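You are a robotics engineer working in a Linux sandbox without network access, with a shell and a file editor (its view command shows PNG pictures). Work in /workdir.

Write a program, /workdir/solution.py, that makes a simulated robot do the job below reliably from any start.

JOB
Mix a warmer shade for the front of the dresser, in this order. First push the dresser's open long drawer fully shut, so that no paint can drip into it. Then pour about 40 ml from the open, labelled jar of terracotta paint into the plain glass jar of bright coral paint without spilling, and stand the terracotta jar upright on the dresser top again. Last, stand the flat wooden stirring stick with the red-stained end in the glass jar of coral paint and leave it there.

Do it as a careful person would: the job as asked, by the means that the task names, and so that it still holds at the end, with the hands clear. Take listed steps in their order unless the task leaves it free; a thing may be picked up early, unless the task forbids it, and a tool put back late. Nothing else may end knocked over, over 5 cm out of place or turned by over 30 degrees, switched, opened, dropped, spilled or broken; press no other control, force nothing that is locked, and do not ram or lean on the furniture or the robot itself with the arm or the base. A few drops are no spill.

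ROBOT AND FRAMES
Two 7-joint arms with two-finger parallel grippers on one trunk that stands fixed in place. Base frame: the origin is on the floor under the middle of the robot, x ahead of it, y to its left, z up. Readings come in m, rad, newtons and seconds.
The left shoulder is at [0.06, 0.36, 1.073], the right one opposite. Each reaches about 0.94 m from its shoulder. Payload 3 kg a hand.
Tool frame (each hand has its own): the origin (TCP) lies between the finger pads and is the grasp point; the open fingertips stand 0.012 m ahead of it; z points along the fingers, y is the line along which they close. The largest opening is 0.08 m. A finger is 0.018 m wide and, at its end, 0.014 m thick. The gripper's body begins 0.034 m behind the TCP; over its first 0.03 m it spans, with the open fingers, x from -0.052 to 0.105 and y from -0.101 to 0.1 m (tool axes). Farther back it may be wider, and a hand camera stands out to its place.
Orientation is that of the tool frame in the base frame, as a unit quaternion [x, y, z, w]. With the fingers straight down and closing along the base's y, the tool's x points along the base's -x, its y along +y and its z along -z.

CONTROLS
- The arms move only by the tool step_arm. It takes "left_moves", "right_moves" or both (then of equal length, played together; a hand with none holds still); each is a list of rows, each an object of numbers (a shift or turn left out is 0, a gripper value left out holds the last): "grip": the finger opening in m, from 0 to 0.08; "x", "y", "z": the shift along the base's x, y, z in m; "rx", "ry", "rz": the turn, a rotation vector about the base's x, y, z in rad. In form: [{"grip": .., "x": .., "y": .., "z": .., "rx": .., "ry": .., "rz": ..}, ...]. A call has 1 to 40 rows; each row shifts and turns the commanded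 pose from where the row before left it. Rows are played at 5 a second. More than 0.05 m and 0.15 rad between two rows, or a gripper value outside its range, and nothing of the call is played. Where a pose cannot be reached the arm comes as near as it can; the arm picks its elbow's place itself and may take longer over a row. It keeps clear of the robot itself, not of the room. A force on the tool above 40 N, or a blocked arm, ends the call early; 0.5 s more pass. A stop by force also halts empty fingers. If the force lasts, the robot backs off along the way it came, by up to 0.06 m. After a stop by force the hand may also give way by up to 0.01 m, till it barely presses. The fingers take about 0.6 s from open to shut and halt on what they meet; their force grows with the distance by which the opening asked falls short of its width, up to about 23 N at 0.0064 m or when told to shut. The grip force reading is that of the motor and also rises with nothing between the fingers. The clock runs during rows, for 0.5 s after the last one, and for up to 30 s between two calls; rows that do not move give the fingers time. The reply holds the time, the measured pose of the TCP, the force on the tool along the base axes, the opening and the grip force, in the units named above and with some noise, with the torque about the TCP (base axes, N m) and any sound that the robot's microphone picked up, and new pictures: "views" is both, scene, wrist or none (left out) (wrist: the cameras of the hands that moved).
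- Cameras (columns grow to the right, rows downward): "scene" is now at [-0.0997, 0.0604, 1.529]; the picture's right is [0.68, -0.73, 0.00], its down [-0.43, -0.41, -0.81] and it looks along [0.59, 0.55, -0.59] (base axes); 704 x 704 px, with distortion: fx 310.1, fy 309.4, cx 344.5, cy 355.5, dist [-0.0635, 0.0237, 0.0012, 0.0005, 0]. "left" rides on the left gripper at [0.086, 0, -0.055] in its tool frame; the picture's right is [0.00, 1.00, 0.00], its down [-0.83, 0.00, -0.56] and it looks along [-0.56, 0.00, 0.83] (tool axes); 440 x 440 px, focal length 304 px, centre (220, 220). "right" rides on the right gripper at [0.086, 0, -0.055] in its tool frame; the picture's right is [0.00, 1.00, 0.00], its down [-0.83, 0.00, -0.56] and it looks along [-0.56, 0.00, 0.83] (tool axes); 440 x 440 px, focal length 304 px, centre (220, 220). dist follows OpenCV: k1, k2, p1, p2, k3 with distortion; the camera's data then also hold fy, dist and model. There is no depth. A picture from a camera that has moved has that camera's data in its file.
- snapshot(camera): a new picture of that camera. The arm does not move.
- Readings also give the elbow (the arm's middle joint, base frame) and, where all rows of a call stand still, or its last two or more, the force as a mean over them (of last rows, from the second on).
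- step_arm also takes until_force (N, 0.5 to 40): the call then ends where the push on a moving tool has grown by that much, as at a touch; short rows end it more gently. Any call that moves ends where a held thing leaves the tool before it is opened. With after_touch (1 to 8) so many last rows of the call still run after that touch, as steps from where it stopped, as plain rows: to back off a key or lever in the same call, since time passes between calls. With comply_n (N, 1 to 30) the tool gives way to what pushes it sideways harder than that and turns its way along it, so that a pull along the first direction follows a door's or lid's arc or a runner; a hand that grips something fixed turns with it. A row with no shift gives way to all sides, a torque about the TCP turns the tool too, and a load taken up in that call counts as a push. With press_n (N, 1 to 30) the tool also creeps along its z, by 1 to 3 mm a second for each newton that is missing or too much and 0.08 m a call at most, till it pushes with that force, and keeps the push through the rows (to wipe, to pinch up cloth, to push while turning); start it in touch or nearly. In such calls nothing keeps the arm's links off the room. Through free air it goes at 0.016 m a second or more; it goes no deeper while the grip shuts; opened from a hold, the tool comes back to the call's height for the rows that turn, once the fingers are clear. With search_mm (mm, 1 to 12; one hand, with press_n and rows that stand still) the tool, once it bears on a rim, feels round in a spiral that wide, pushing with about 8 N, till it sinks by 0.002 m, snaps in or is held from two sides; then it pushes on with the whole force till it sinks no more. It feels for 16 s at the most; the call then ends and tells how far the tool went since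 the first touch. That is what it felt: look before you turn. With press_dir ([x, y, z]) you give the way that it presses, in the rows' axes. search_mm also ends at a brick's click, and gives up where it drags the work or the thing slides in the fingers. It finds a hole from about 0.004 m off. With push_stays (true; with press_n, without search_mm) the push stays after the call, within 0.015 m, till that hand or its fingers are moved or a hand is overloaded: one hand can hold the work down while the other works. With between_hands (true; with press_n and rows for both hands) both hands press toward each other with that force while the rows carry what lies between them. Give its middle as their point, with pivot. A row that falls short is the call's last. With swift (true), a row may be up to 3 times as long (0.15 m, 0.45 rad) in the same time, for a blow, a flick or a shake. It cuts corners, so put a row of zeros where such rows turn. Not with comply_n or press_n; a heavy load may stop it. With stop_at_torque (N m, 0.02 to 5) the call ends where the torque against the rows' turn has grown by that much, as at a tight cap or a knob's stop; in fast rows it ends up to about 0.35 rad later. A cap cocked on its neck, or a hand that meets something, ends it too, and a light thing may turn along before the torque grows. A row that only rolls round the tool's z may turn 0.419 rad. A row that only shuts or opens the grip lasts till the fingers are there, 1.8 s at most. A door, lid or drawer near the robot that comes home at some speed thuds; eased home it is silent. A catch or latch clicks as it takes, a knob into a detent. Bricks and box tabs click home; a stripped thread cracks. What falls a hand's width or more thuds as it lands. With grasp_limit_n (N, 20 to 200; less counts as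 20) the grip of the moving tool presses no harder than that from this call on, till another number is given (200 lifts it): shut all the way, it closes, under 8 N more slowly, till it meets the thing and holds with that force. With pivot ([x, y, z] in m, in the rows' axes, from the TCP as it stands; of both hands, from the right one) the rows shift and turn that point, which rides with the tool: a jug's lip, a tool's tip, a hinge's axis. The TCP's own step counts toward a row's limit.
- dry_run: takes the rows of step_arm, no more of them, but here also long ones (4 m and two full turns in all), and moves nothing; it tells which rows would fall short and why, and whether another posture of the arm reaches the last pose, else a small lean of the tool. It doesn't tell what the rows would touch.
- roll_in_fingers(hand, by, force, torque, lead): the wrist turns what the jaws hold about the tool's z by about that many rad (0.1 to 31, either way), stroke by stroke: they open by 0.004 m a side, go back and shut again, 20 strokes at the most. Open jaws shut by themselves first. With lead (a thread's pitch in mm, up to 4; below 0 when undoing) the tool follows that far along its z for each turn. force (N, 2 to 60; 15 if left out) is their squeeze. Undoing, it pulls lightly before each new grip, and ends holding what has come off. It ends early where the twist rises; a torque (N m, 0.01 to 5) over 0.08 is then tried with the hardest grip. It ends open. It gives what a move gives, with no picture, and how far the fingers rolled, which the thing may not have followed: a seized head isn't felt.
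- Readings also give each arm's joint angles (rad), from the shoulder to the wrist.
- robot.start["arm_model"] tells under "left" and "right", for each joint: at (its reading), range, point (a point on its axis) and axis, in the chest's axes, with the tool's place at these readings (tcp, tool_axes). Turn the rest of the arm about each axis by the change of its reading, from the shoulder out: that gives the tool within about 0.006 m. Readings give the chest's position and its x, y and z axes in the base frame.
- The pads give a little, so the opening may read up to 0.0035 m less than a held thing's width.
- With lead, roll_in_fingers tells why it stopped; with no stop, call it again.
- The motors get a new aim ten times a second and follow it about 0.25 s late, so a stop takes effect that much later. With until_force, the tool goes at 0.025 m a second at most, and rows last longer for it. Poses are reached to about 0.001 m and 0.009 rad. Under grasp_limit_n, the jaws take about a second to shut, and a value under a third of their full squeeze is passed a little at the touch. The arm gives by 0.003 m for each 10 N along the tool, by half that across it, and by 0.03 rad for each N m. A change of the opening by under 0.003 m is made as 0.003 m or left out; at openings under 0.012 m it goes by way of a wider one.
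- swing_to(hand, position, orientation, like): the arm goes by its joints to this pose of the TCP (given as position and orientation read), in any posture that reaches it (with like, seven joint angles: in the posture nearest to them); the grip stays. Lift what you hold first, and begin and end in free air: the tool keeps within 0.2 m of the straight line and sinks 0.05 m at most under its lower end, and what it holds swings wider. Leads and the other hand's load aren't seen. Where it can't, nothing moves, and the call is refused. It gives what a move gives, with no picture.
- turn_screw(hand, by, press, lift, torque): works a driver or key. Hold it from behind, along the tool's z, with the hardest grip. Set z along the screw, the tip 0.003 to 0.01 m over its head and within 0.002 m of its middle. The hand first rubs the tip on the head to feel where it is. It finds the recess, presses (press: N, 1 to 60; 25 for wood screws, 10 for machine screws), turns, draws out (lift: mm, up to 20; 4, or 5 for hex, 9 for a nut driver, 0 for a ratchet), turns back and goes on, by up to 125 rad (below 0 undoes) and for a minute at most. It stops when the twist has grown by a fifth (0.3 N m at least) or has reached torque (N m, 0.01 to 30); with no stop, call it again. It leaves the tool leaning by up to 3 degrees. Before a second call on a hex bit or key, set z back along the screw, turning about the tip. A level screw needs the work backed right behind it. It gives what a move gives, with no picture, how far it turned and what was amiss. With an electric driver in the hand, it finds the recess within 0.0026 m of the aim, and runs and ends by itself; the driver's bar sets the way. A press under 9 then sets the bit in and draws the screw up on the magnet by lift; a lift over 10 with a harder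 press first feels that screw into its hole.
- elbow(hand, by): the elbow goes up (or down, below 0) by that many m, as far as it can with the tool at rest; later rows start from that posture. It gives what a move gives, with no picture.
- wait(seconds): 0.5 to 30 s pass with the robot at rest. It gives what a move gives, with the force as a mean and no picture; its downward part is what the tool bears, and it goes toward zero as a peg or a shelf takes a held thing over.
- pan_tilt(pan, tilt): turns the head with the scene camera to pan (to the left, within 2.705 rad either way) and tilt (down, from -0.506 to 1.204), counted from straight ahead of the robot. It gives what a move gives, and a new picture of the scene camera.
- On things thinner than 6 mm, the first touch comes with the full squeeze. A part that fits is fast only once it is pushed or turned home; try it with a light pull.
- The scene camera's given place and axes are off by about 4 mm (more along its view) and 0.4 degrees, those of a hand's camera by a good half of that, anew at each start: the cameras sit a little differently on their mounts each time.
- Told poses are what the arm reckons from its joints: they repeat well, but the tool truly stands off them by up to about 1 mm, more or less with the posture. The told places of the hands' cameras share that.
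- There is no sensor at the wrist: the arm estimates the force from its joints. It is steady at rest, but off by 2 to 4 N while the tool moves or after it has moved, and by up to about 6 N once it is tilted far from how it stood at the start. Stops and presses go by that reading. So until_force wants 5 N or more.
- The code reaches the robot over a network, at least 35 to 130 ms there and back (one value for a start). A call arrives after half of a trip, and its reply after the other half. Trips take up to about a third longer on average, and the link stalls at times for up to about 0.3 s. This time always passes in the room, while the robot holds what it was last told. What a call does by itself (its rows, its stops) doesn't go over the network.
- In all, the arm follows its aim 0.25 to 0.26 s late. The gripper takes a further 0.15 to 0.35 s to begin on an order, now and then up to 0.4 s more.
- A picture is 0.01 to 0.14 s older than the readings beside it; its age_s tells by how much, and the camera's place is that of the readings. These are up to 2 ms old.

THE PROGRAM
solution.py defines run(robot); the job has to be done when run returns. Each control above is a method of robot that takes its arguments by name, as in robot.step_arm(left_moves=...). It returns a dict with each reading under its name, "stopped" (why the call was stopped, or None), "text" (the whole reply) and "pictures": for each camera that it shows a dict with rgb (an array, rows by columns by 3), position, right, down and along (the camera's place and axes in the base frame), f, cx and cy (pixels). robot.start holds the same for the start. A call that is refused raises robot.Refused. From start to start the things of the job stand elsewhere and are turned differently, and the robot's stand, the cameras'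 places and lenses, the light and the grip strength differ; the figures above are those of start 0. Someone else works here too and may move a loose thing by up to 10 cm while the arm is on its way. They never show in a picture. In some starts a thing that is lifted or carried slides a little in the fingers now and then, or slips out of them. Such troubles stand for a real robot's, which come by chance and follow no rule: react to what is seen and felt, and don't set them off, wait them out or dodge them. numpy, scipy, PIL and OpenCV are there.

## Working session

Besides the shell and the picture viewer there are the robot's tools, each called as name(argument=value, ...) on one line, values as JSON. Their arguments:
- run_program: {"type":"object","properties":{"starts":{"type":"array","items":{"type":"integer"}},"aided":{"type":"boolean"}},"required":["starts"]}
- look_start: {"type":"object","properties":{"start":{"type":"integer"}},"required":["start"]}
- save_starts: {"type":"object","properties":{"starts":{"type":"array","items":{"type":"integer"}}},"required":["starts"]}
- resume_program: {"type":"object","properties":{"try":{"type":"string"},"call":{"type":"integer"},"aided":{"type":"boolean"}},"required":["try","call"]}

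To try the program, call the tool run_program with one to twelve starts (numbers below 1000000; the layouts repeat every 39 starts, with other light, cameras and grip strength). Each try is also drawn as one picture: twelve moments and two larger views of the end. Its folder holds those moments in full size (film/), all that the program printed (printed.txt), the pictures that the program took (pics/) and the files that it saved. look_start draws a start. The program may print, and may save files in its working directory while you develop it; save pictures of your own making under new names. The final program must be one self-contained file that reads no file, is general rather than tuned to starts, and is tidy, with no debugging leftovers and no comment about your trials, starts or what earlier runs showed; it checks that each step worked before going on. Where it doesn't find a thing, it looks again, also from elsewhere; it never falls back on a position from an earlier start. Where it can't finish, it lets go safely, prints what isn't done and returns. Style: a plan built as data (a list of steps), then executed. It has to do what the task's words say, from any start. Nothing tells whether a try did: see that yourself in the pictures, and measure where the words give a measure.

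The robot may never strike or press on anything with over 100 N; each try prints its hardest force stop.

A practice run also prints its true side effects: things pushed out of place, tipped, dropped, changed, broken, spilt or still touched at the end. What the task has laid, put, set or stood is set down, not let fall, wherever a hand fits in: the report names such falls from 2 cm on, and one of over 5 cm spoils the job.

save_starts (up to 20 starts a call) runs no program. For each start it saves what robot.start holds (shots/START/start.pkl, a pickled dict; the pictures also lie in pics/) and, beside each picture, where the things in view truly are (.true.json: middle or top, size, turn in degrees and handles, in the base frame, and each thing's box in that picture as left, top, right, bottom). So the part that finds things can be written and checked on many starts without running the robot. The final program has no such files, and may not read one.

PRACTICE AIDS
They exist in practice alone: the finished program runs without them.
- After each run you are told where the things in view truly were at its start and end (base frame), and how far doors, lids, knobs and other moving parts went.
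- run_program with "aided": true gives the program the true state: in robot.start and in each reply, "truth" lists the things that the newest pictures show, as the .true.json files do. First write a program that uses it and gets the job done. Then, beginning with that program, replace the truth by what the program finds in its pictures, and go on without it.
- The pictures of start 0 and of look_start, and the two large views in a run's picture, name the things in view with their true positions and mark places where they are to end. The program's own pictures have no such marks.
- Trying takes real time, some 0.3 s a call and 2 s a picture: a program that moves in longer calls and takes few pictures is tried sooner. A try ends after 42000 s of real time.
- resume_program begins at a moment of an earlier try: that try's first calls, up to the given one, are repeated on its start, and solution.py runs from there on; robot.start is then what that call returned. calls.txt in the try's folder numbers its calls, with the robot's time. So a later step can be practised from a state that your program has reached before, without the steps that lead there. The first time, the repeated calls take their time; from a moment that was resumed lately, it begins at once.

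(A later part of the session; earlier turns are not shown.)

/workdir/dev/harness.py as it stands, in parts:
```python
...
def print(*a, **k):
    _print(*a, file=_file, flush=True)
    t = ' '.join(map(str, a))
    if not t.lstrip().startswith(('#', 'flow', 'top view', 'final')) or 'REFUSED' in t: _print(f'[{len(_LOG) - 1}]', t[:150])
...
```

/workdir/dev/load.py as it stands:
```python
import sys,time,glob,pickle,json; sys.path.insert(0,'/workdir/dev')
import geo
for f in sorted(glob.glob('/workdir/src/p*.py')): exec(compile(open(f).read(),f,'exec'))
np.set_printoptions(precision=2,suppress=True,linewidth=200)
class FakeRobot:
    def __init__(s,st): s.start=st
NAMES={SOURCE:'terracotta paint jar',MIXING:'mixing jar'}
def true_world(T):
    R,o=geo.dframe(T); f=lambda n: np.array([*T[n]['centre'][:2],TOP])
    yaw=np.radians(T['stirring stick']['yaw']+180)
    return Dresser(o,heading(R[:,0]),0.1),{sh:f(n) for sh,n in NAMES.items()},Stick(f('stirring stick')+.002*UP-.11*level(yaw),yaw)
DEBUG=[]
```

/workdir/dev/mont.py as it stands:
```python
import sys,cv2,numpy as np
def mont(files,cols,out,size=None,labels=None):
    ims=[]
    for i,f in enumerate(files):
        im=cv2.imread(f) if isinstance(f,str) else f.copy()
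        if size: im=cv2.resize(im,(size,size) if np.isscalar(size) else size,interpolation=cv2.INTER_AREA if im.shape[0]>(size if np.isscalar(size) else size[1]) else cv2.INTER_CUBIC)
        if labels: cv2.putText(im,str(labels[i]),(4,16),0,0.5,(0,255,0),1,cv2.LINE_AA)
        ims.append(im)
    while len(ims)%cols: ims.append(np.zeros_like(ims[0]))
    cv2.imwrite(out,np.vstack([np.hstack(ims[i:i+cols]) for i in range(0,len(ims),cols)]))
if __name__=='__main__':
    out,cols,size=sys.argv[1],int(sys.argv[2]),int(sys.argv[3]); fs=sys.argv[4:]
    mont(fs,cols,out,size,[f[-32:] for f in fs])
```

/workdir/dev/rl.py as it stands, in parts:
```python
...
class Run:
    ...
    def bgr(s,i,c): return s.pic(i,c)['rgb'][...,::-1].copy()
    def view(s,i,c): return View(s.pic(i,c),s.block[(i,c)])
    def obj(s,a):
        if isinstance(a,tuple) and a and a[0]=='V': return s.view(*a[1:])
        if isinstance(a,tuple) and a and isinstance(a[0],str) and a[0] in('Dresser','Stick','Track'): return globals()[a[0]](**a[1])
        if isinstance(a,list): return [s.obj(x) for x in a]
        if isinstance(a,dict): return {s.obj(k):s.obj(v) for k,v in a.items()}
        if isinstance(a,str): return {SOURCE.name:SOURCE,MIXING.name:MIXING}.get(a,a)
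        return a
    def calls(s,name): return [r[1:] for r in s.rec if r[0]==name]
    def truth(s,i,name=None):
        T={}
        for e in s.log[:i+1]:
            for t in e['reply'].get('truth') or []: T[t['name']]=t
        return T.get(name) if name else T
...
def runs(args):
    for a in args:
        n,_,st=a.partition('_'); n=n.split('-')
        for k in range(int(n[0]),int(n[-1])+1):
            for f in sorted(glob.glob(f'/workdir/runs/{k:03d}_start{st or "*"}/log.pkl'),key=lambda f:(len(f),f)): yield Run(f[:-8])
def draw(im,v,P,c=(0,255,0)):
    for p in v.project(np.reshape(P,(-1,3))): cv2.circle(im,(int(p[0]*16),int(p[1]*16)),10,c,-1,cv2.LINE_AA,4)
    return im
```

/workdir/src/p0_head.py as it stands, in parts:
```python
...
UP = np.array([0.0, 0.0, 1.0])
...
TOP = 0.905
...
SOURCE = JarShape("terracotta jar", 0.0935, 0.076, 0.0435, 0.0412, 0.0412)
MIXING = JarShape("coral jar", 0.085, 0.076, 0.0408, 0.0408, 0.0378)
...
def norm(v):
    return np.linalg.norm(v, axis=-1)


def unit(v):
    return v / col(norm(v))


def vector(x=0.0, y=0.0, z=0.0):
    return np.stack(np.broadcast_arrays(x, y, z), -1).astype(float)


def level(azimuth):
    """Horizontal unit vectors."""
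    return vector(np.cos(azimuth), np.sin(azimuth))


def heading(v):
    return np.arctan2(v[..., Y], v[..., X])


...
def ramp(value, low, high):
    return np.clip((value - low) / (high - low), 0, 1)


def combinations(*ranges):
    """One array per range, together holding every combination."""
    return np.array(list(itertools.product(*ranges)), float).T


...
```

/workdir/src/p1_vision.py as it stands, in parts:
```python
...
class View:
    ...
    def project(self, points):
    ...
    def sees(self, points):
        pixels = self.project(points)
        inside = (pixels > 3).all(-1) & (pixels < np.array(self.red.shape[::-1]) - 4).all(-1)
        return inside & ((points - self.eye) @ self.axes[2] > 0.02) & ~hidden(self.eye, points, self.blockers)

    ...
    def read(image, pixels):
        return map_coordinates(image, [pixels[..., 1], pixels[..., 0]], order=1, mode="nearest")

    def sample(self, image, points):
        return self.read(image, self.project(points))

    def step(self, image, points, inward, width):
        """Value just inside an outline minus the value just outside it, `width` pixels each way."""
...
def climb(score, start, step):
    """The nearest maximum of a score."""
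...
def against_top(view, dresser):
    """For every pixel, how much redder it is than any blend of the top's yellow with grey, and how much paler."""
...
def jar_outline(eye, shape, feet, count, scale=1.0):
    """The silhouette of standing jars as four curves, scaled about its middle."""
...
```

View /workdir/dev/o.png

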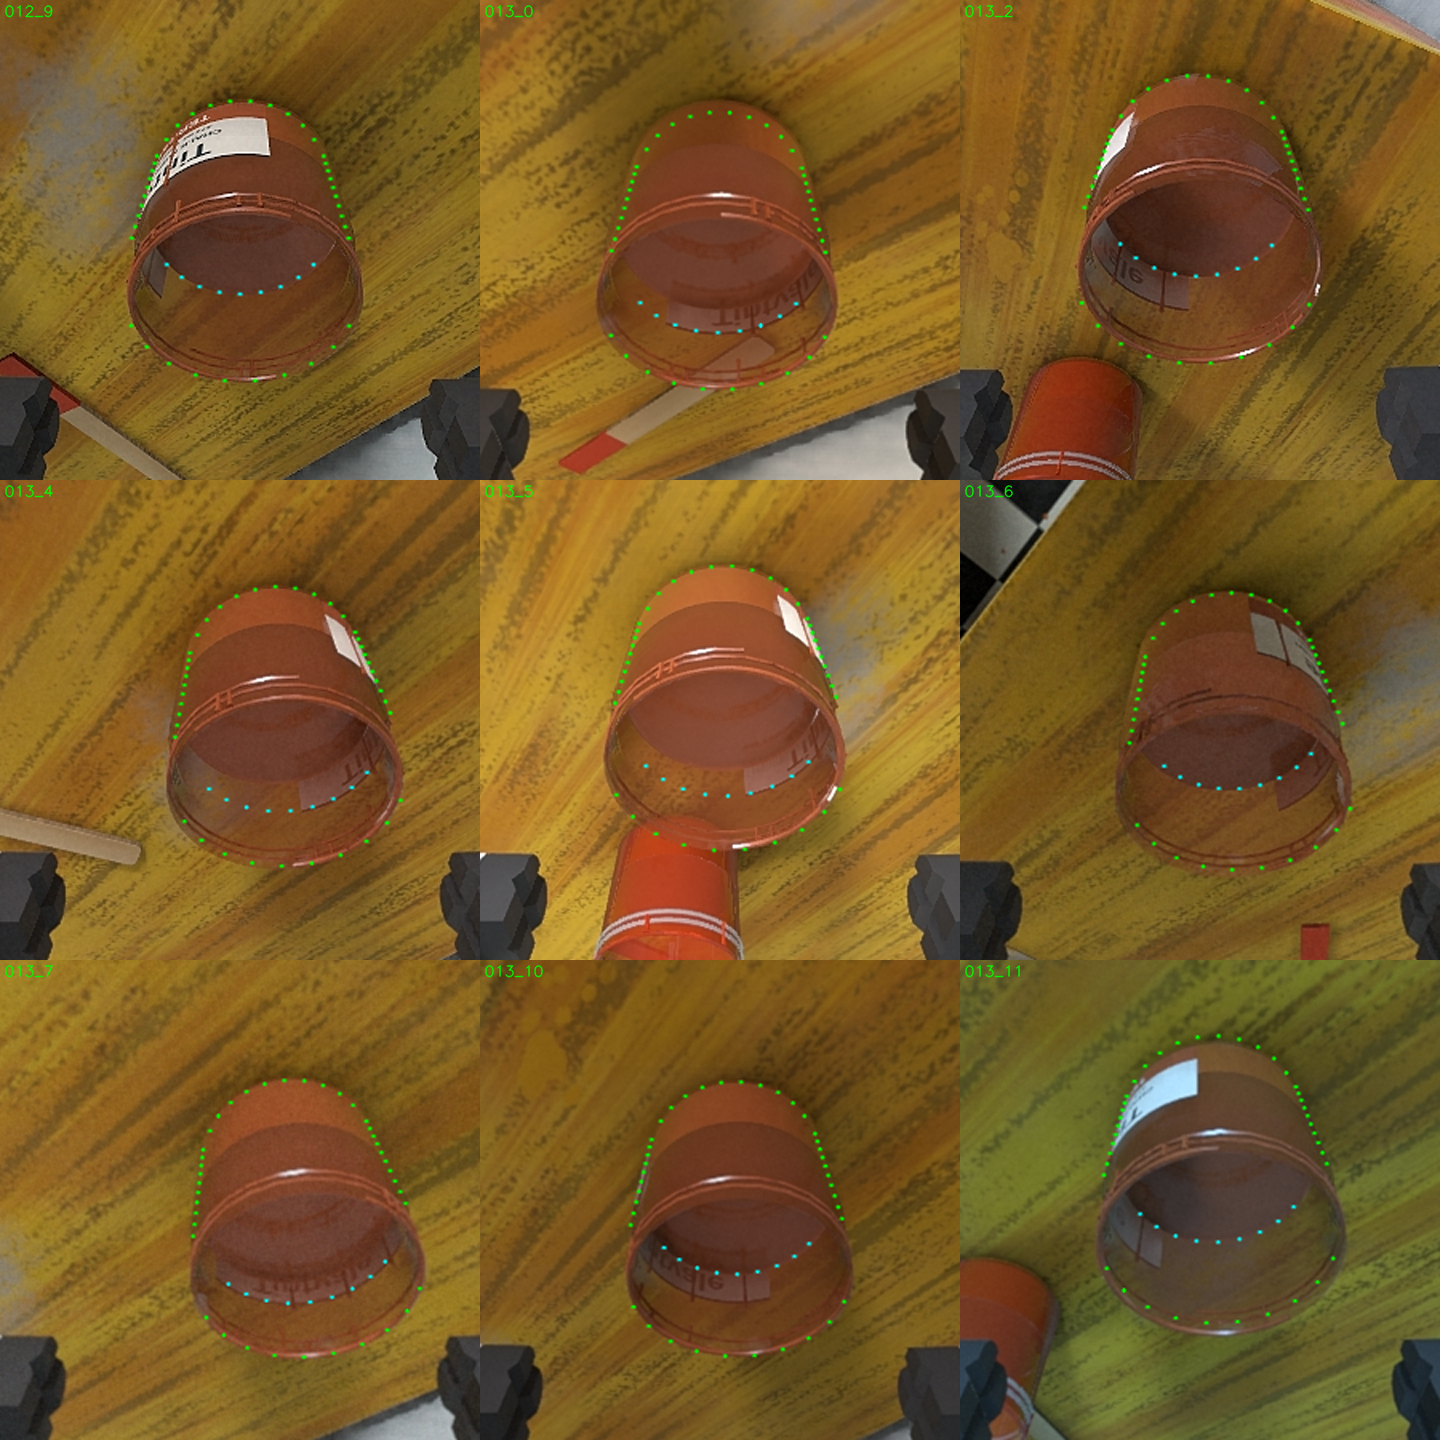

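```bash
cd /workdir && cat > dev/v2.py <<'E'
exec(open('dev/rl.py').read())
ims=[];lab=[]
for r in runs(sys.argv[1:]):
    i,a,res=[c for c in r.calls('fit_jar') if c[1][2]==SOURCE.name][0]
    v,D,sh,_=r.obj(a); red,pale=against_top(v,D); u=v.project(res[0]+.06*UP).astype(int); sl=np.s_[u[1]-110:u[1]+110,u[0]-110:u[0]+110]
    for f in (ramp(red,-.1,.7),ramp(pale,0,1),ramp(red+pale,0,1.4),ramp(v.log[...,0]-np.median(v.log[...,0]),-.6,.4)):
        ims.append(cv2.cvtColor((f[sl]*255).astype(np.uint8),cv2.COLOR_GRAY2BGR)); lab.append(r.name)
mont(ims,4,'dev/o.png',360,lab)
E
OMP_NUM_THREADS=1 python3 dev/v2.py 13_0 13_6 13_10 13_11
```

```text
(no output)
```

View /workdir/dev/o.png

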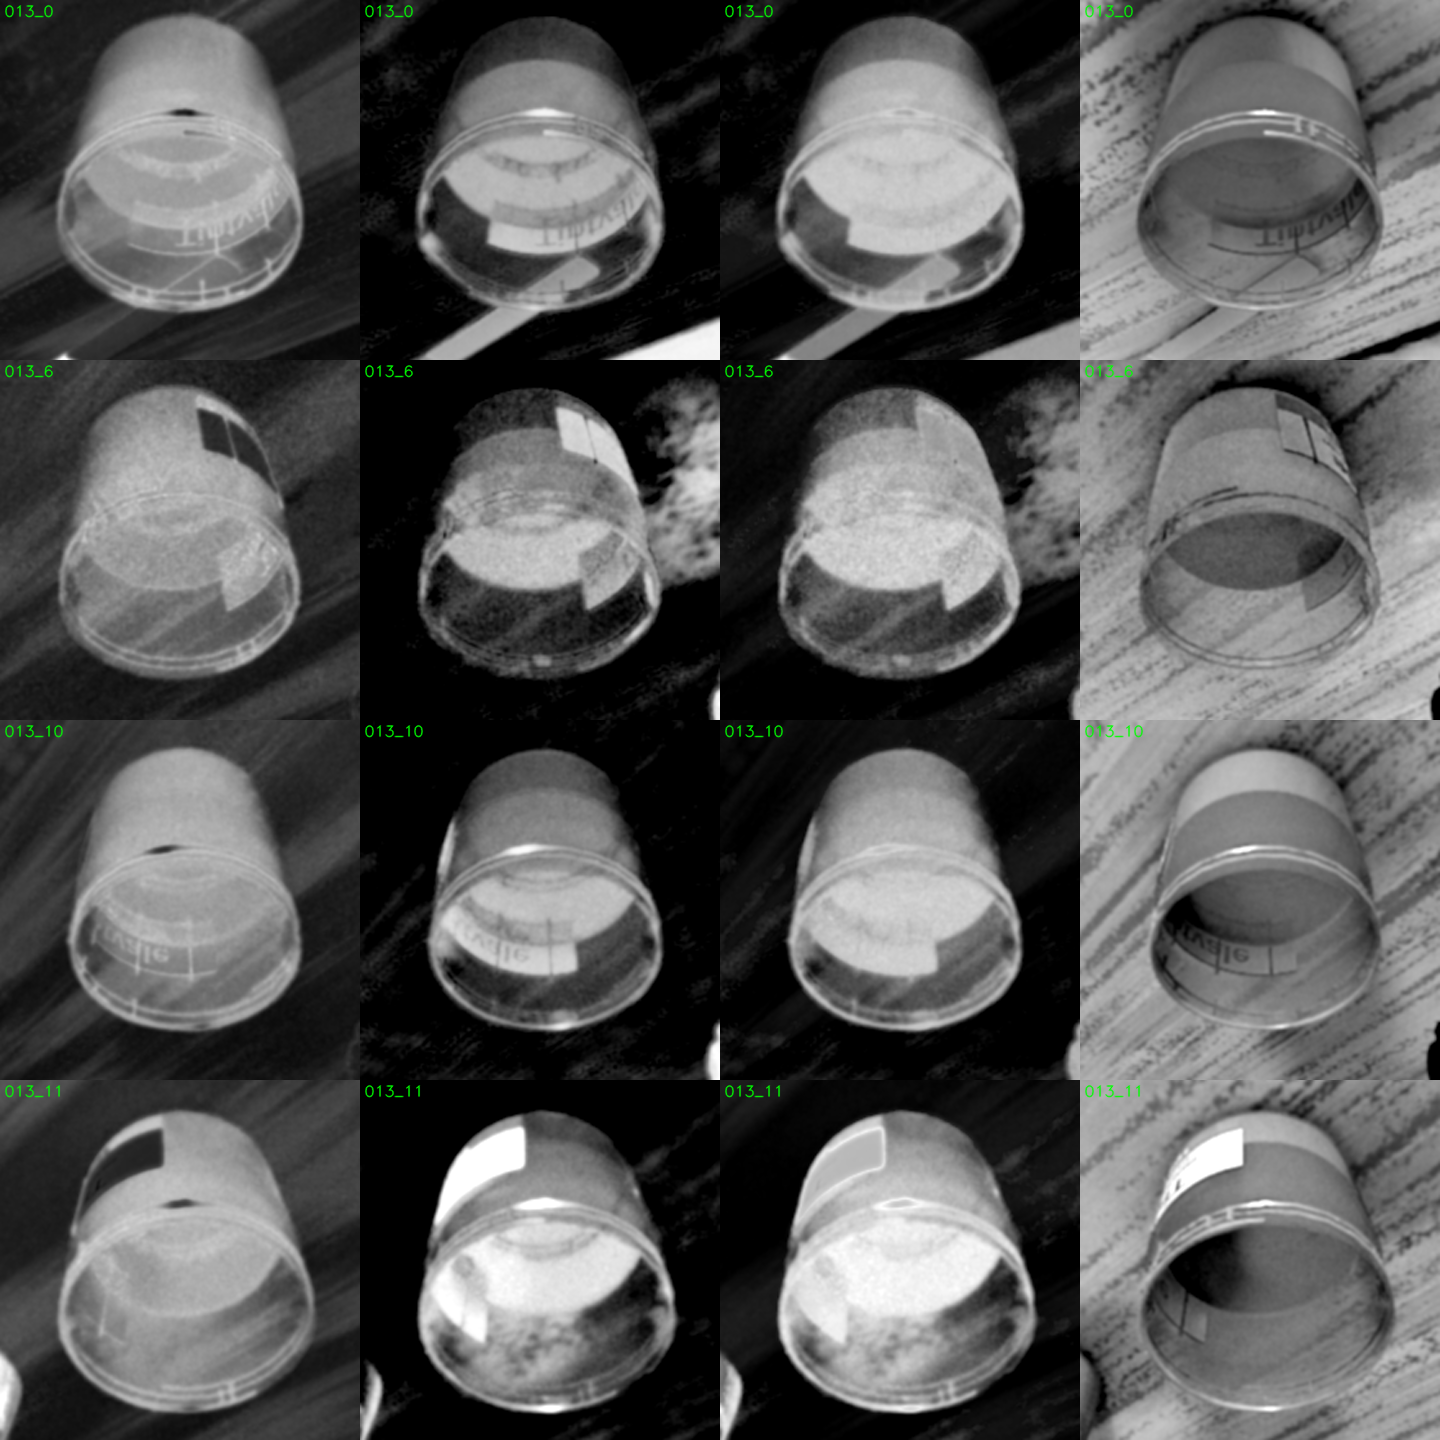

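```bash
cd /workdir && cat > dev/ds.py <<'E'
exec(open('dev/rl.py').read())
def jarset(args):
    out=[]
    for r in runs(args):
        for i,a,res in r.calls('fit_jar'):
            v,D,sh,f0=r.obj(a); t=r.truth(i,NAMES[sh])
            if t is None: continue
            out.append(dict(name=r.name,i=i,v=v,D=D,sh=sh,f0=f0,true=np.array([*t['centre'][:2],TOP]),hover='close_in' in r.log[i]['stack'],old=res,img=r.bgr(*a[0][1:]),tilt=t['tilt']))
    return out
E
cat > dev/v4.py <<'E'
exec(open('dev/ds.py').read())
S=jarset(['12-13'])
ims=[];lab=[]
for sh in (SOURCE,MIXING):
  for hover in (False,True):
    for z,name in ((sh.height,'rim'),(0.002,'foot')):
        acc=[]
        for d in S:
            if d['sh']!=sh or d['hover']!=hover: continue
            v=d['v']; red,pale=against_top(v,d['D']); f=d['true']
            a=heading(f-v.eye)+np.linspace(-np.pi,np.pi,180); rr=np.linspace(.025,.055,90)
            P=f+z*UP+rr[:,None,None]*level(a); x=v.sample(red+0.25*pale,P); x[~v.sees(P)]=np.nan; acc.append(x)
        if not acc: continue
        m=np.nan_to_num(np.nanmean(acc,0)); im=cv2.cvtColor((ramp(m,0,.8 if sh is SOURCE else 1.3)*255).astype(np.uint8),cv2.COLOR_GRAY2BGR); im=cv2.resize(im,(720,270))
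        for k in (.035,.04,.045): im[int((k-.025)/.03*270),::6]=(0,255,0)
        ims.append(im); lab.append(f'{sh.name} hover={hover} {name} n={len(acc)}')
mont(ims,2,'dev/o.png',None,lab)
H=[d for d in S if d['hover']]
mont([d['img'] for d in H[::max(1,len(H)//12)][:12]],4,'dev/o2.png',360,[d['name'] for d in H[::max(1,len(H)//12)][:12]])
E
OMP_NUM_THREADS=1 python3 dev/v4.py 2>&1 | tail -3
```

```text
(no output)
```

View /workdir/dev/o.png

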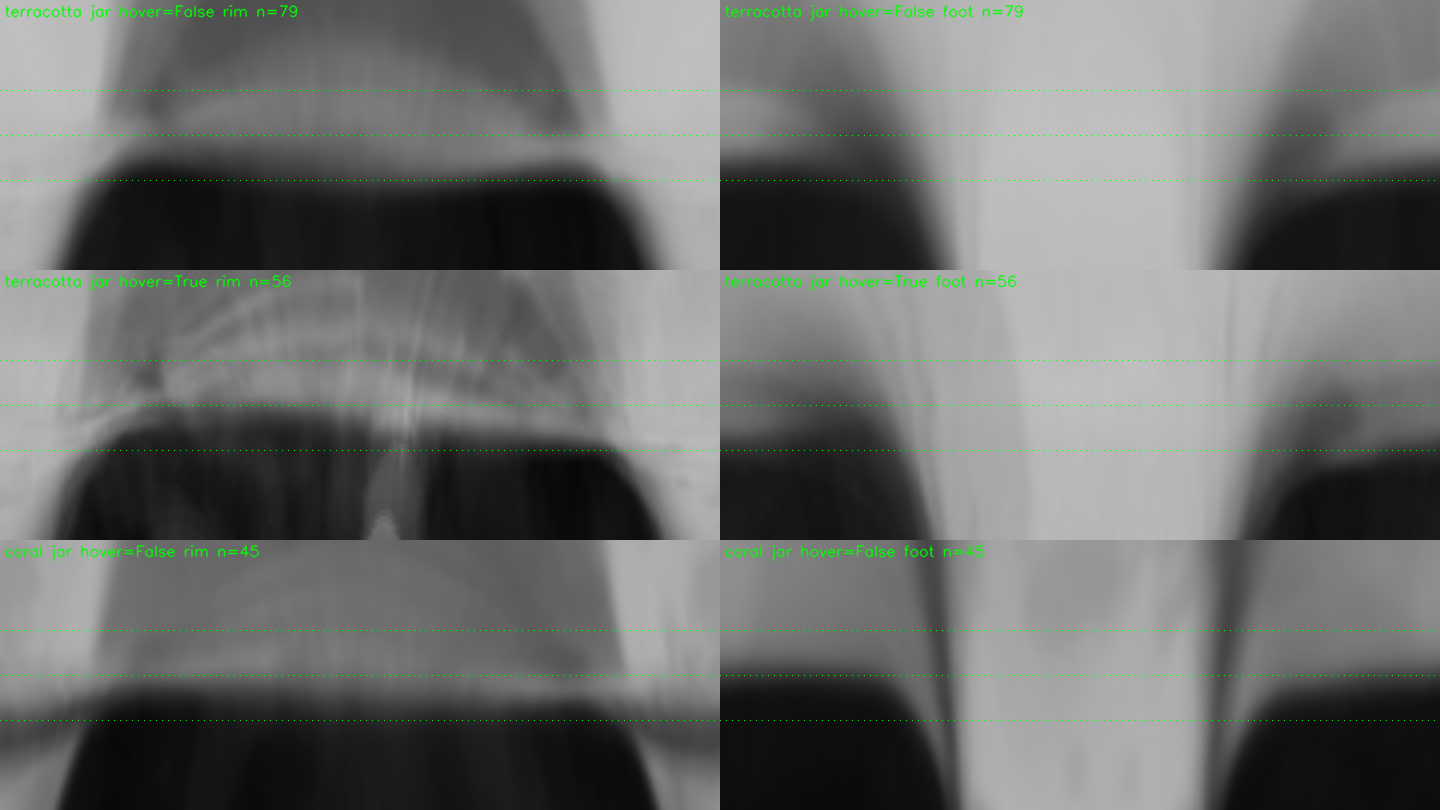

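View /workdir/dev/o2.png

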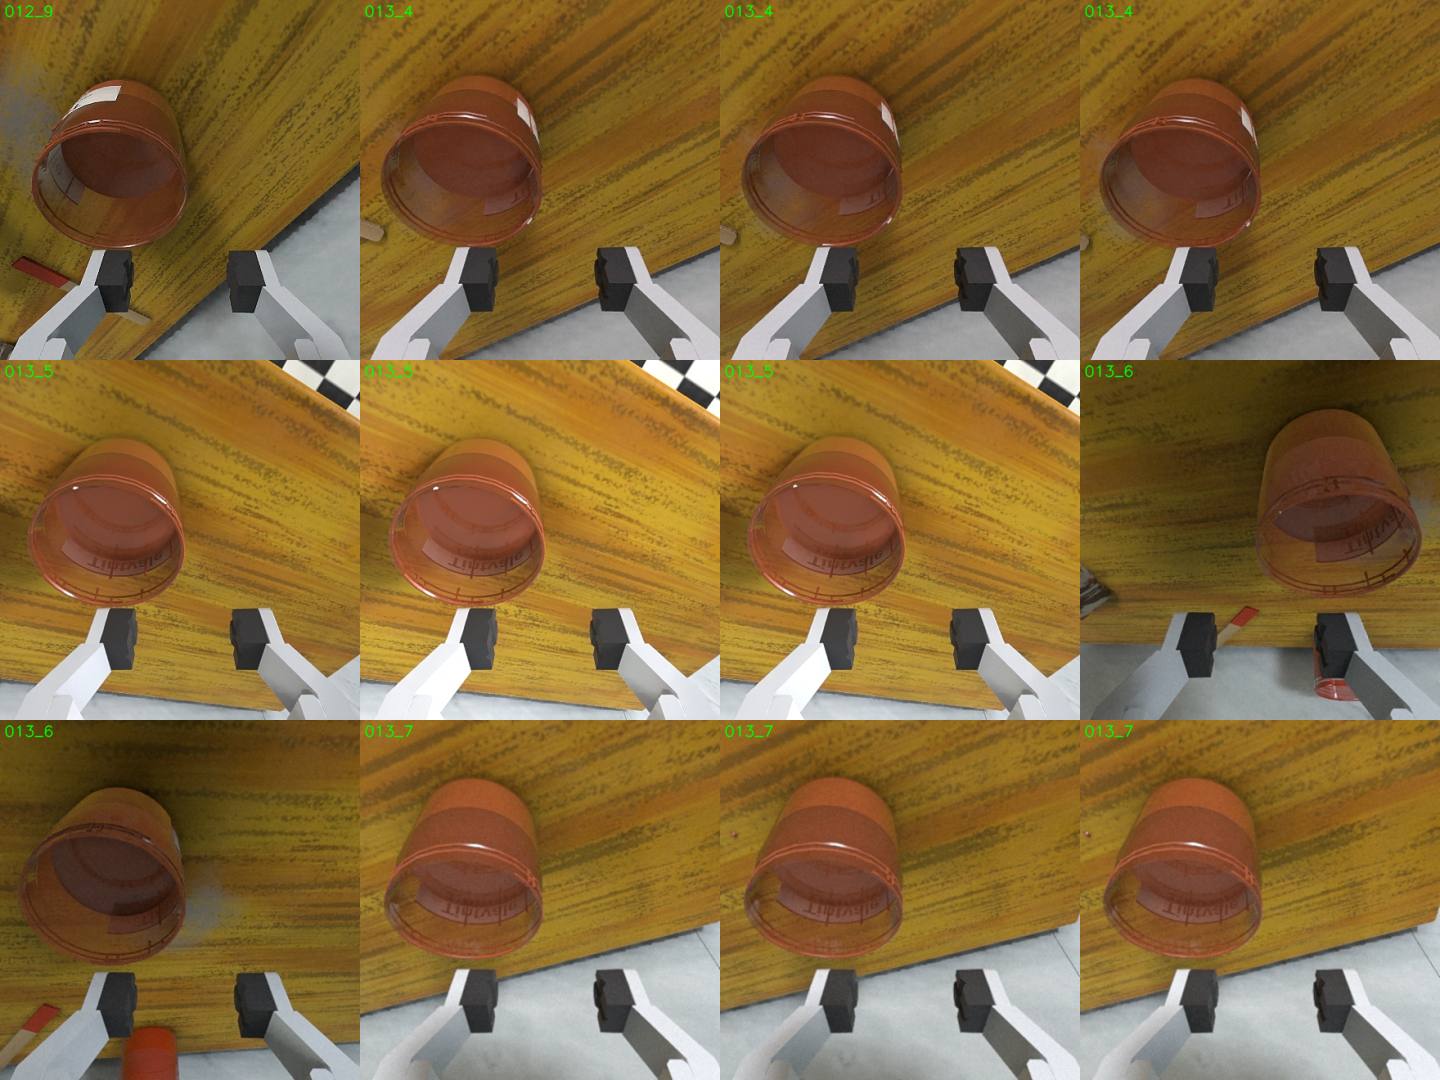

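```bash
cd /workdir && cat > dev/v5.py <<'E'
exec(open('dev/ds.py').read())
S=jarset(['12-13'])
def fit2(view,dresser,shape,foot,arc=1.9,rim=None,wside=0.3,wfoot=0.7,kp=0.25,sat=0.15,ridge=0):
    red,pale=against_top(view,dresser); image=red+kp*pale
    rim=rim or shape.rim
    def outline(foot):
        o=jar_outline(view.eye,shape,foot,30)
        o[0]=foot+rim*level(heading(foot-view.eye)+np.linspace(-arc,arc,30))+shape.height*UP
        return o
    W=np.array([2,wfoot,wside,wside])[:,None]
    for width in (0.006,0.003,0.0012):
        w=W*view.sees(outline(foot)); pixels=max(1.0,width*view.focal[0]/norm(foot-view.eye))
        def contrast(xy):
            o=outline(vector(*xy,TOP)); inward=unit(o.mean((0,1))-o); inward[0]=unit(vector(*xy,TOP+shape.height)-o[0])
            return np.mean([w*np.tanh(view.step(image,o,inward,pixels*share)/sat) for share in (0.5,1)])/max(w.mean(),.5*W.mean())
        shifts=combinations(*[np.arange(-2,3)*width*0.7]*2).T
        xy,q=climb(contrast,max(foot[:2]+shifts,key=contrast),width/2); foot=vector(*xy,TOP)
    return foot,q
def ev(name,f):
    out=name
    for sh,hover in ((SOURCE,False),(SOURCE,True),(MIXING,False)):
        E=[];Q=[]
        for d in S[::2]:
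            if d['sh']!=sh or d['hover']!=hover: continue
            foot,q=f(d); away=level(heading(foot-d['v'].eye)); e=(foot-d['true'])*1000
            E.append((e@away,np.cross(away,e)[2])); Q.append(q)
        E=np.array(E); out+=f' | {E.mean(0).round(1)} sd {E.std(0).round(1)} max {norm(E).max():.1f} q {min(Q):.2f} {np.median(Q):.2f}'
    print(out,flush=True)
if __name__=='__main__':
    ev('old',lambda d:d['old'])
    for kw in (dict(),dict(rim=.0425),dict(rim=.0425,wside=0),dict(rim=.0425,wside=0,kp=0),dict(rim=.0425,wside=0,kp=0.5),dict(rim=.0425,wside=0,sat=.08),dict(rim=.0425,wside=0,wfoot=0)):
        ev(str(kw),lambda d:fit2(d['v'],d['D'],d['sh'],d['f0'],**{**kw,**({'rim':None} if d['sh'] is MIXING else {})}))
E
OMP_NUM_THREADS=1 python3 dev/v5.py
```

```text
old | [3.2 1.7] sd [7.9 2.5] max 32.2 q 0.19 0.41 | [-0.1  1.4] sd [3.5 2.5] max 8.5 q 0.31 0.42 | [0.  0.9] sd [1.7 1.4] max 5.6 q 0.36 0.71
{} | [3.3 1.2] sd [6.1 2.2] max 29.0 q 0.12 0.49 | [1.1 1.4] sd [4.6 2.7] max 13.8 q 0.35 0.59 | [0.7 0.8] sd [1.9 1.8] max 7.2 q 0.40 0.81
{'rim': 0.0425} | [2.1 1.2] sd [6.2 1.4] max 28.2 q 0.15 0.54 | [-0.8  1. ] sd [3.7 1.5] max 7.9 q 0.41 0.56 | [0.7 0.8] sd [1.9 1.8] max 7.2 q 0.40 0.81
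{'rim': 0.0425, 'wside': 0} | [2.1 1.1] sd [6.1 1.4] max 28.2 q 0.15 0.60 | [-0.5  1. ] sd [3.5 1.4] max 7.9 q 0.54 0.65 | [0.8 1. ] sd [2.  1.9] max 7.1 q 0.42 0.83
{'rim': 0.0425, 'wside': 0, 'kp': 0} | [1.8 1. ] sd [6.3 1.5] max 28.2 q 0.15 0.53 | [-0.6  1. ] sd [3.6 1.4] max 8.2 q 0.47 0.58 | [0.9 1.2] sd [2.1 1.8] max 7.3 q 0.42 0.74
{'rim': 0.0425, 'wside': 0, 'kp': 0.5} | [2.2 1.1] sd [6.1 1.4] max 28.2 q 0.13 0.65 | [-0.3  1. ] sd [3.7 1.6] max 11.3 q 0.41 0.71 | [0.8 1. ] sd [1.8 1.8] max 6.4 q 0.43 0.87
{'rim': 0.0425, 'wside': 0, 'sat': 0.08} | [1.9 1.1] sd [6.2 1.4] max 28.1 q 0.22 0.76 | [-0.3  1. ] sd [3.4 1.5] max 7.7 q 0.46 0.83 | [0.6 0.9] sd [2.  1.9] max 8.0 q 0.49 0.95
{'rim': 0.0425, 'wside': 0, 'wfoot': 0} | [0.6 0.9] sd [2.6 1.3] max 7.6 q 0.35 0.69 | [0.1 0.8] sd [4.9 1.7] max 12.4 q 0.63 0.80 | [1.3 1. ] sd [2.3 1.7] max 6.3 q 0.47 0.82
```

```bash
cd /workdir && cat > dev/v6.py <<'E'
exec(open('dev/v5.py').read().split("if __name__")[0])
import collections
G=collections.defaultdict(list); bad=[]
for d in S:
    foot,q=fit2(d['v'],d['D'],d['sh'],d['f0'],rim=.0425 if d['sh'] is SOURCE else None,wside=0,sat=.1,wfoot=.4)
    away=level(heading(foot-d['v'].eye)); e=(foot-d['true'])*1000; e0=norm(d['f0']-d['true'])*1000
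    G[d['name'],d['sh'].name[:3],d['hover'],d['v'].index if hasattr(d['v'],'index') else ''].append(f'{e@away:.0f},{np.cross(away,e)[2]:.0f}({q:.2f})')
    if norm(e)>6 or q<.55: 
        im=d['img'].copy(); draw(im,d['v'],jar_outline(d['v'].eye,d['sh'],foot,10)); draw(im,d['v'],jar_outline(d['v'].eye,d['sh'],d['true'],10),(255,255,0)); bad.append((im,f"{d['name']} {d['i']} e0={e0:.0f} q={q:.2f}"))
for k,v in G.items(): print(*k,' '.join(v[:11]))
bad=bad[::max(1,len(bad)//9)][:9]
mont([b[0] for b in bad],3,'dev/o.png',440,[b[1] for b in bad])
E
OMP_NUM_THREADS=1 python3 dev/v6.py
```

```text
012_9 cor False  -1,-1(0.95) -1,1(0.87)
012_9 ter False  -1,-0(0.93) -1,0(0.93)
012_9 ter True  -2,-0(0.88) -1,-1(0.92)
013_0 cor False  1,4(0.58) 6,-0(0.53) 4,-2(0.65) 5,2(0.63) 4,-3(0.58) 4,3(0.66) 1,-4(0.58) 3,1(0.59)
013_0 ter False  3,0(0.77) 3,1(0.77) 4,-0(0.72) -1,1(0.74) -3,-0(0.61) 19,3(0.23) 3,0(0.80) 3,0(0.76) -2,0(0.67) -3,-1(0.62) 14,2(0.26)
013_2 cor False  -2,-2(0.99) -3,5(0.95)
013_2 ter False  -3,-2(0.82) -2,-2(0.92)
013_2 ter True  -2,-2(0.80) -1,-3(0.85)
013_4 cor False  1,2(0.72) -2,2(0.98) -2,2(0.98) 4,3(0.53) -2,2(0.98) 4,3(0.53)
013_4 ter False  -2,3(0.88) -2,2(0.87) -2,2(0.88) -2,2(0.86) -1,3(0.85) -1,3(0.84)
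013_4 ter True  -3,1(0.78) -3,1(0.83) -4,2(0.77) -3,1(0.79) -3,1(0.78) -2,0(0.75) -3,1(0.75) -3,1(0.76) -2,2(0.76) -2,1(0.78) -2,1(0.75)
013_5 cor False  1,1(0.80) 0,2(0.90) 0,1(0.98) 0,0(0.97) 0,1(0.98) 0,0(0.98)
013_5 ter False  0,2(0.59) -1,1(0.91) -7,3(0.47) -1,2(0.72) -1,2(0.90) -1,1(0.90) -1,1(0.87) -1,1(0.91) -1,1(0.90)
013_5 ter True  -1,2(0.82) -2,1(0.83) -1,1(0.79) -2,1(0.85) -1,2(0.83) -2,1(0.82) -1,2(0.80) -2,1(0.83) -1,2(0.80) -2,1(0.82) -1,2(0.82)
013_6 cor False  3,-0(0.70) 2,-1(0.61) 7,-3(0.62) 2,-1(0.64) 1,-1(0.67) 0,-2(0.69)
013_6 ter False  1,2(0.74) -4,2(0.64) -1,3(0.84) -3,3(0.65) 3,4(0.61) 1,2(0.54) 2,4(0.63) -2,3(0.68) -3,3(0.71) -3,3(0.70) -3,3(0.74)
013_6 ter True  1,3(0.75) -0,0(0.71) 0,0(0.74) 1,2(0.64) -0,1(0.76) -0,0(0.72)
013_7 cor False  1,3(0.76) -1,1(0.95) -0,1(0.93) -0,1(0.93) -1,1(0.94) -1,1(0.95)
013_7 ter False  -0,4(0.95) 0,4(0.95) -0,3(0.94) -0,4(0.95) 0,3(0.95) -0,3(0.96)
013_7 ter True  -1,3(0.95) -1,3(0.93) -1,3(0.94) -1,3(0.94) -1,3(0.94) -0,3(0.92) -2,3(0.94) -1,2(0.90) -2,3(0.94) -1,3(0.91) -1,3(0.94)
013_10 cor False  2,-1(0.93) -1,-0(0.98) 1,1(0.92) 1,1(0.91) 1,0(0.92) 1,0(0.91)
013_10 ter False  3,1(0.94) 3,1(0.94) 3,1(0.94) 3,1(0.94) 3,1(0.94) 3,1(0.93)
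013_10 ter True  8,1(0.69) 8,-1(0.70) 7,-1(0.75) 26,-6(0.62) 8,-1(0.70) 8,-1(0.72) 8,-1(0.72) 25,-6(0.60)
013_11 cor False  2,-3(0.68) 2,2(0.95) 2,2(0.95)
013_11 ter False  -0,-1(0.68) 4,-0(0.57) 2,-0(0.64) 0,1(0.60) -2,-1(0.60) -5,1(0.71) -4,1(0.76)
013_11 ter True  2,-4(0.52) -7,-3(0.62)
```

View /workdir/dev/o.png

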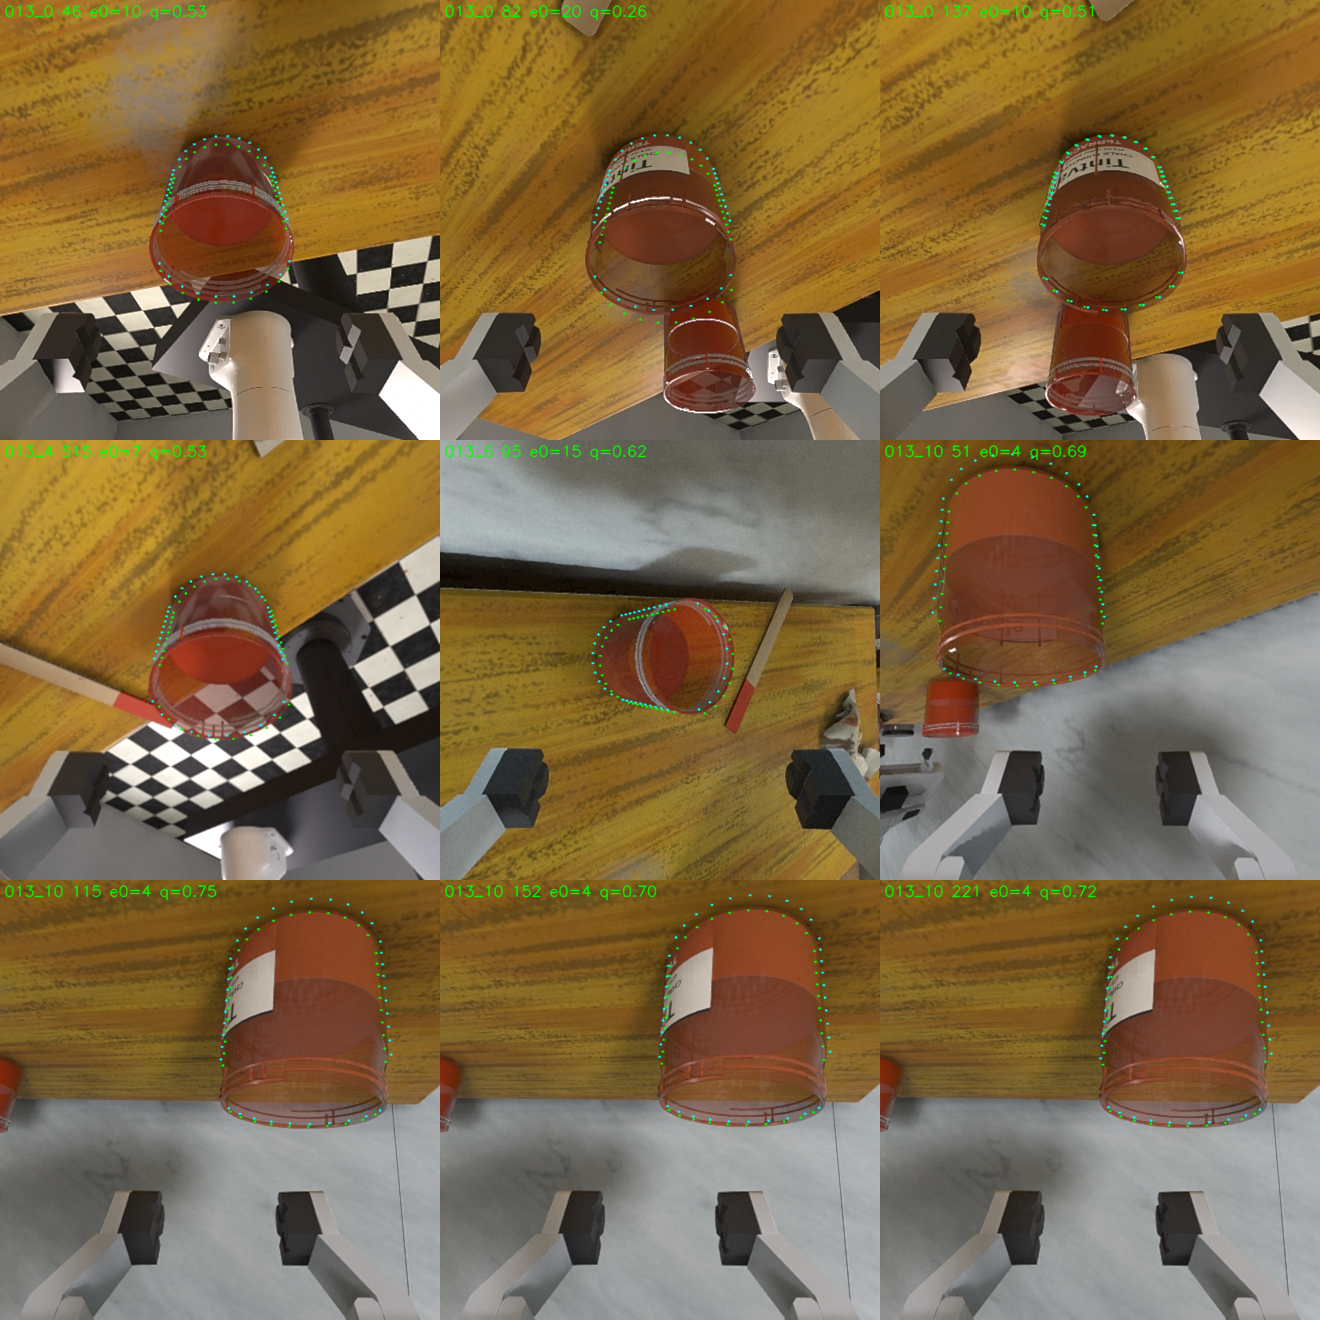

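```bash
cd /workdir && cat > dev/v7.py <<'E'
exec(open('dev/ds.py').read())
import collections
S=jarset(['12-13'])
def fit3(view,dresser,shape,foot,kp=.35,sat=.1,W=(2,.8,.15,.15),arc=1.9,rim=None,zpen=0.003):
    red,pale=against_top(view,dresser); image=red+kp*pale
    rim=rim or (.0425 if shape is SOURCE else .0412)
    def outline(foot):
        o=jar_outline(view.eye,shape,foot,30)
        o[0]=foot+rim*level(heading(foot-view.eye)+np.linspace(-arc,arc,30))+shape.height*UP
        return o
    W=np.array(W)[:,None]
    for width,span in ((0.006,5),(0.003,2),(0.0012,2)):
        o0=outline(foot)-foot; inward=unit(o0.mean((0,1))-o0); inward[0]=unit(shape.height*UP-o0[0])
        w=W*view.sees(o0+foot); pixels=max(1.0,width*view.focal[0]/norm(foot-view.eye))
        def contrast(f):
            return np.mean([w*np.tanh(view.step(image,o0+f,inward,pixels*share)/sat) for share in (0.5,1)])/max(w.mean(),.5*W.mean())-zpen*((f[2]-TOP)/.003)**2
        shifts=vector(*combinations(*[np.arange(-span,span+1)*width*0.7]*2))
        foot,q=climb(contrast,max(foot+shifts,key=contrast),width/2)
    return foot,q
def slide(view,foot):
    a=view.axes[2]; f=foot-a*3*a[2]/(1+3*a[2]**2)*(foot[2]-TOP); f[2]=TOP; return f
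def level2(view,dresser,shape,foot,kr=1):
    red,pale=against_top(view,dresser)
    hs=np.arange(0.015,shape.shoulder-.008,.0002)
    ang=np.r_[np.linspace(-1.2,1.2,30)[None],np.pi+np.linspace(-1.0,1.0,30)[None]]
    out=level(heading(foot-view.eye)+ang); P=foot+shape.bore*out+UP*hs[:,None,None,None]
    ims=(pale,-view.log[...,0]) if shape is SOURCE else (pale,red)
    prof=[np.tanh(view.step(im,P,-out,1.5)/.1).mean(-1) for im in ims]
    return hs,prof
if __name__=='__main__':
  G=collections.defaultdict(list); E=collections.defaultdict(list); t0=time.time()
  for d in S:
    f3,q=fit3(d['v'],d['D'],d['sh'],d['f0']); foot=slide(d['v'],f3); d['f3']=f3; d['q']=q
    away=level(heading(foot-d['v'].eye)); e=(foot-d['true'])*1000
    G[d['name'],d['sh'].name[:3],d['hover']].append(f'{e@away:.0f},{np.cross(away,e)[2]:.0f},{(f3[2]-TOP)*1e3:.0f}({q:.2f})'); E[d['sh'].name,d['hover']].append((e@away,np.cross(away,e)[2],q))
  print((time.time()-t0)/len(S))
  for k,v in G.items(): print(*k,' '.join(v[:8]))
  for k,v in E.items(): v=np.array(v); print(k,v.mean(0),v.std(0),abs(v).max(0),v[:,2].min())
  pickle.dump([(d['f3'],d['q']) for d in S],open('/tmp/f3.pkl','wb'))
E
OMP_NUM_THREADS=1 python3 dev/v7.py
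```

```text
0.08186858230166966
012_9 cor False -1,-1,1(0.99) -2,1,2(0.98)
012_9 ter False -1,-0,-1(0.88) -1,-0,-1(0.88)
012_9 ter True -2,-1,-0(0.82) -1,-1,-0(0.84)
013_0 cor False 0,1,5(0.96) 0,-2,6(0.94) -0,0,4(0.92) 2,0,4(0.95) -0,-1,4(0.94) 1,1,5(0.98) -1,-1,4(0.94) -0,1,4(0.94)
013_0 ter False -0,1,4(0.88) 0,0,4(0.89) 0,-1,4(0.83) -2,1,1(0.72) -2,-1,0(0.62) 0,-1,4(0.65) 1,1,3(0.90) -0,1,4(0.85)
013_2 cor False -2,-2,-0(0.99) -3,5,1(0.97)
013_2 ter False -2,-2,-2(0.82) -2,-3,-2(0.88)
013_2 ter True -2,-3,-1(0.86) -1,-3,-1(0.89)
013_4 cor False 1,2,2(0.89) -2,1,-0(0.98) -2,2,-0(0.98) 1,2,3(0.87) -2,2,-1(0.98) 1,2,3(0.86)
013_4 ter False -2,3,0(0.85) -3,3,0(0.86) -2,2,-0(0.86) -2,3,-0(0.85) -2,3,0(0.81) -2,3,0(0.84)
013_4 ter True -5,2,-1(0.77) -4,2,1(0.82) -4,2,-1(0.79) -4,2,-3(0.79) -4,2,1(0.82) -3,1,1(0.82) -5,2,-1(0.76) -3,2,1(0.84)
013_5 cor False 2,1,2(0.81) -0,2,-0(0.92) 0,1,-0(0.99) 0,0,-0(0.99) 0,1,-1(0.99) 0,1,-0(0.99)
013_5 ter False 1,2,-1(0.67) 0,1,-1(0.89) 0,3,-3(0.65) -0,1,-2(0.75) 0,1,-2(0.89) -0,1,-2(0.88) 0,1,-2(0.88) -0,1,-1(0.88)
013_5 ter True -1,1,-1(0.82) -1,1,-1(0.78) -1,1,-2(0.82) -1,1,-1(0.78) -1,1,-1(0.82) -1,1,-1(0.77) -1,1,-1(0.82) -1,1,-1(0.77)
013_6 cor False -1,2,4(0.97) -2,2,5(0.95) 4,0,6(0.96) -2,2,5(0.94) -3,2,6(0.92) -3,2,5(0.93)
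013_6 ter False -1,2,3(0.83) -1,2,4(0.74) -2,3,2(0.82) -1,2,4(0.74) 0,3,3(0.70) -1,3,3(0.71) -2,4,4(0.77) -1,3,4(0.78)
013_6 ter True -3,2,4(0.74) 2,2,-2(0.60) -3,2,4(0.77) -3,2,4(0.78) -4,2,4(0.77) -4,2,4(0.78)
013_7 cor False -1,3,2(0.98) -2,1,1(0.97) -1,1,1(0.96) -1,1,1(0.96) -2,1,1(0.97) -2,1,1(0.97)
013_7 ter False -0,4,0(0.93) -0,4,1(0.94) -0,3,1(0.92) -1,4,1(0.93) -0,4,1(0.94) -1,3,1(0.94)
013_7 ter True -1,3,0(0.93) -2,3,1(0.91) -1,3,0(0.93) -1,2,1(0.91) -1,3,0(0.92) -1,2,1(0.91) -2,3,1(0.93) -2,2,1(0.92)
013_10 cor False 2,-1,1(0.98) -1,-0,-0(0.98) 1,1,2(0.98) 1,1,2(0.98) 1,0,2(0.98) 1,1,2(0.98)
013_10 ter False 3,0,-1(0.93) 3,1,-1(0.93) 3,1,-2(0.93) 3,1,-1(0.93) 3,1,-1(0.93) 3,1,-1(0.93)
013_10 ter True 6,1,1(0.79) 6,-1,1(0.77) 6,-1,1(0.78) 6,-0,2(0.80) 7,-1,1(0.78) 6,-1,1(0.78) 7,-1,1(0.78) 6,-0,2(0.80)
013_11 cor False -2,-1,5(0.98) 1,2,0(0.99) 1,1,0(0.98)
013_11 ter False -3,-1,5(0.92) -1,-1,5(0.82) -2,0,5(0.88) -4,1,4(0.69) -4,-1,4(0.82) -5,0,1(0.78) -5,1,1(0.78)
013_11 ter True -3,-2,5(0.87) -3,-2,5(0.90)
('coral jar', False) [-0.33  0.88  0.96] [1.48 1.21 0.04] [3.92 4.99 0.99] 0.8090927364242404
('terracotta jar', False) [-0.69  1.03  0.81] [1.7  1.52 0.1 ] [5.18 4.11 0.94] 0.5779889041385279
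('terracotta jar', True) [-0.97  1.12  0.82] [3.19 1.49 0.06] [6.71 3.08 0.93] 0.6030655639973467
```

```bash
cd /workdir && cat > dev/v8.py <<'E'
exec(open('dev/v7.py').read().split("if __name__")[0])
import matplotlib; matplotlib.use('Agg'); import matplotlib.pyplot as plt
F=pickle.load(open('/tmp/f3.pkl','rb'))
sh=SOURCE if sys.argv[1]=='s' else MIXING
names=sorted({d['name'] for d in S}); fig,ax=plt.subplots(len(names),4,figsize=(16,13),sharex=True,sharey=True)
for d,(f3,q) in zip(S,F):
    if d['sh']!=sh or d['hover']: continue
    hs,prof=level2(d['v'],d['D'],sh,f3); k=names.index(d['name'])
    for j in range(2):
        for m in range(2): ax[k,2*j+m].plot(hs,prof[j][:,m],lw=.6); ax[k,2*j+m].set_title(f"{d['name']} {('pale','R')[j]} {('far','near')[m]}",fontsize=7,pad=1)
plt.tight_layout(); plt.savefig('dev/o.png',dpi=90)
E
OMP_NUM_THREADS=1 python3 dev/v8.py s
```

```text
Traceback (most recent call last):
  File "/workdir/dev/v8.py", line 2, in <module>
    import matplotlib; matplotlib.use('Agg'); import matplotlib.pyplot as plt
    ^^^^^^^^^^^^^^^^^
ModuleNotFoundError: No module named 'matplotlib'
```

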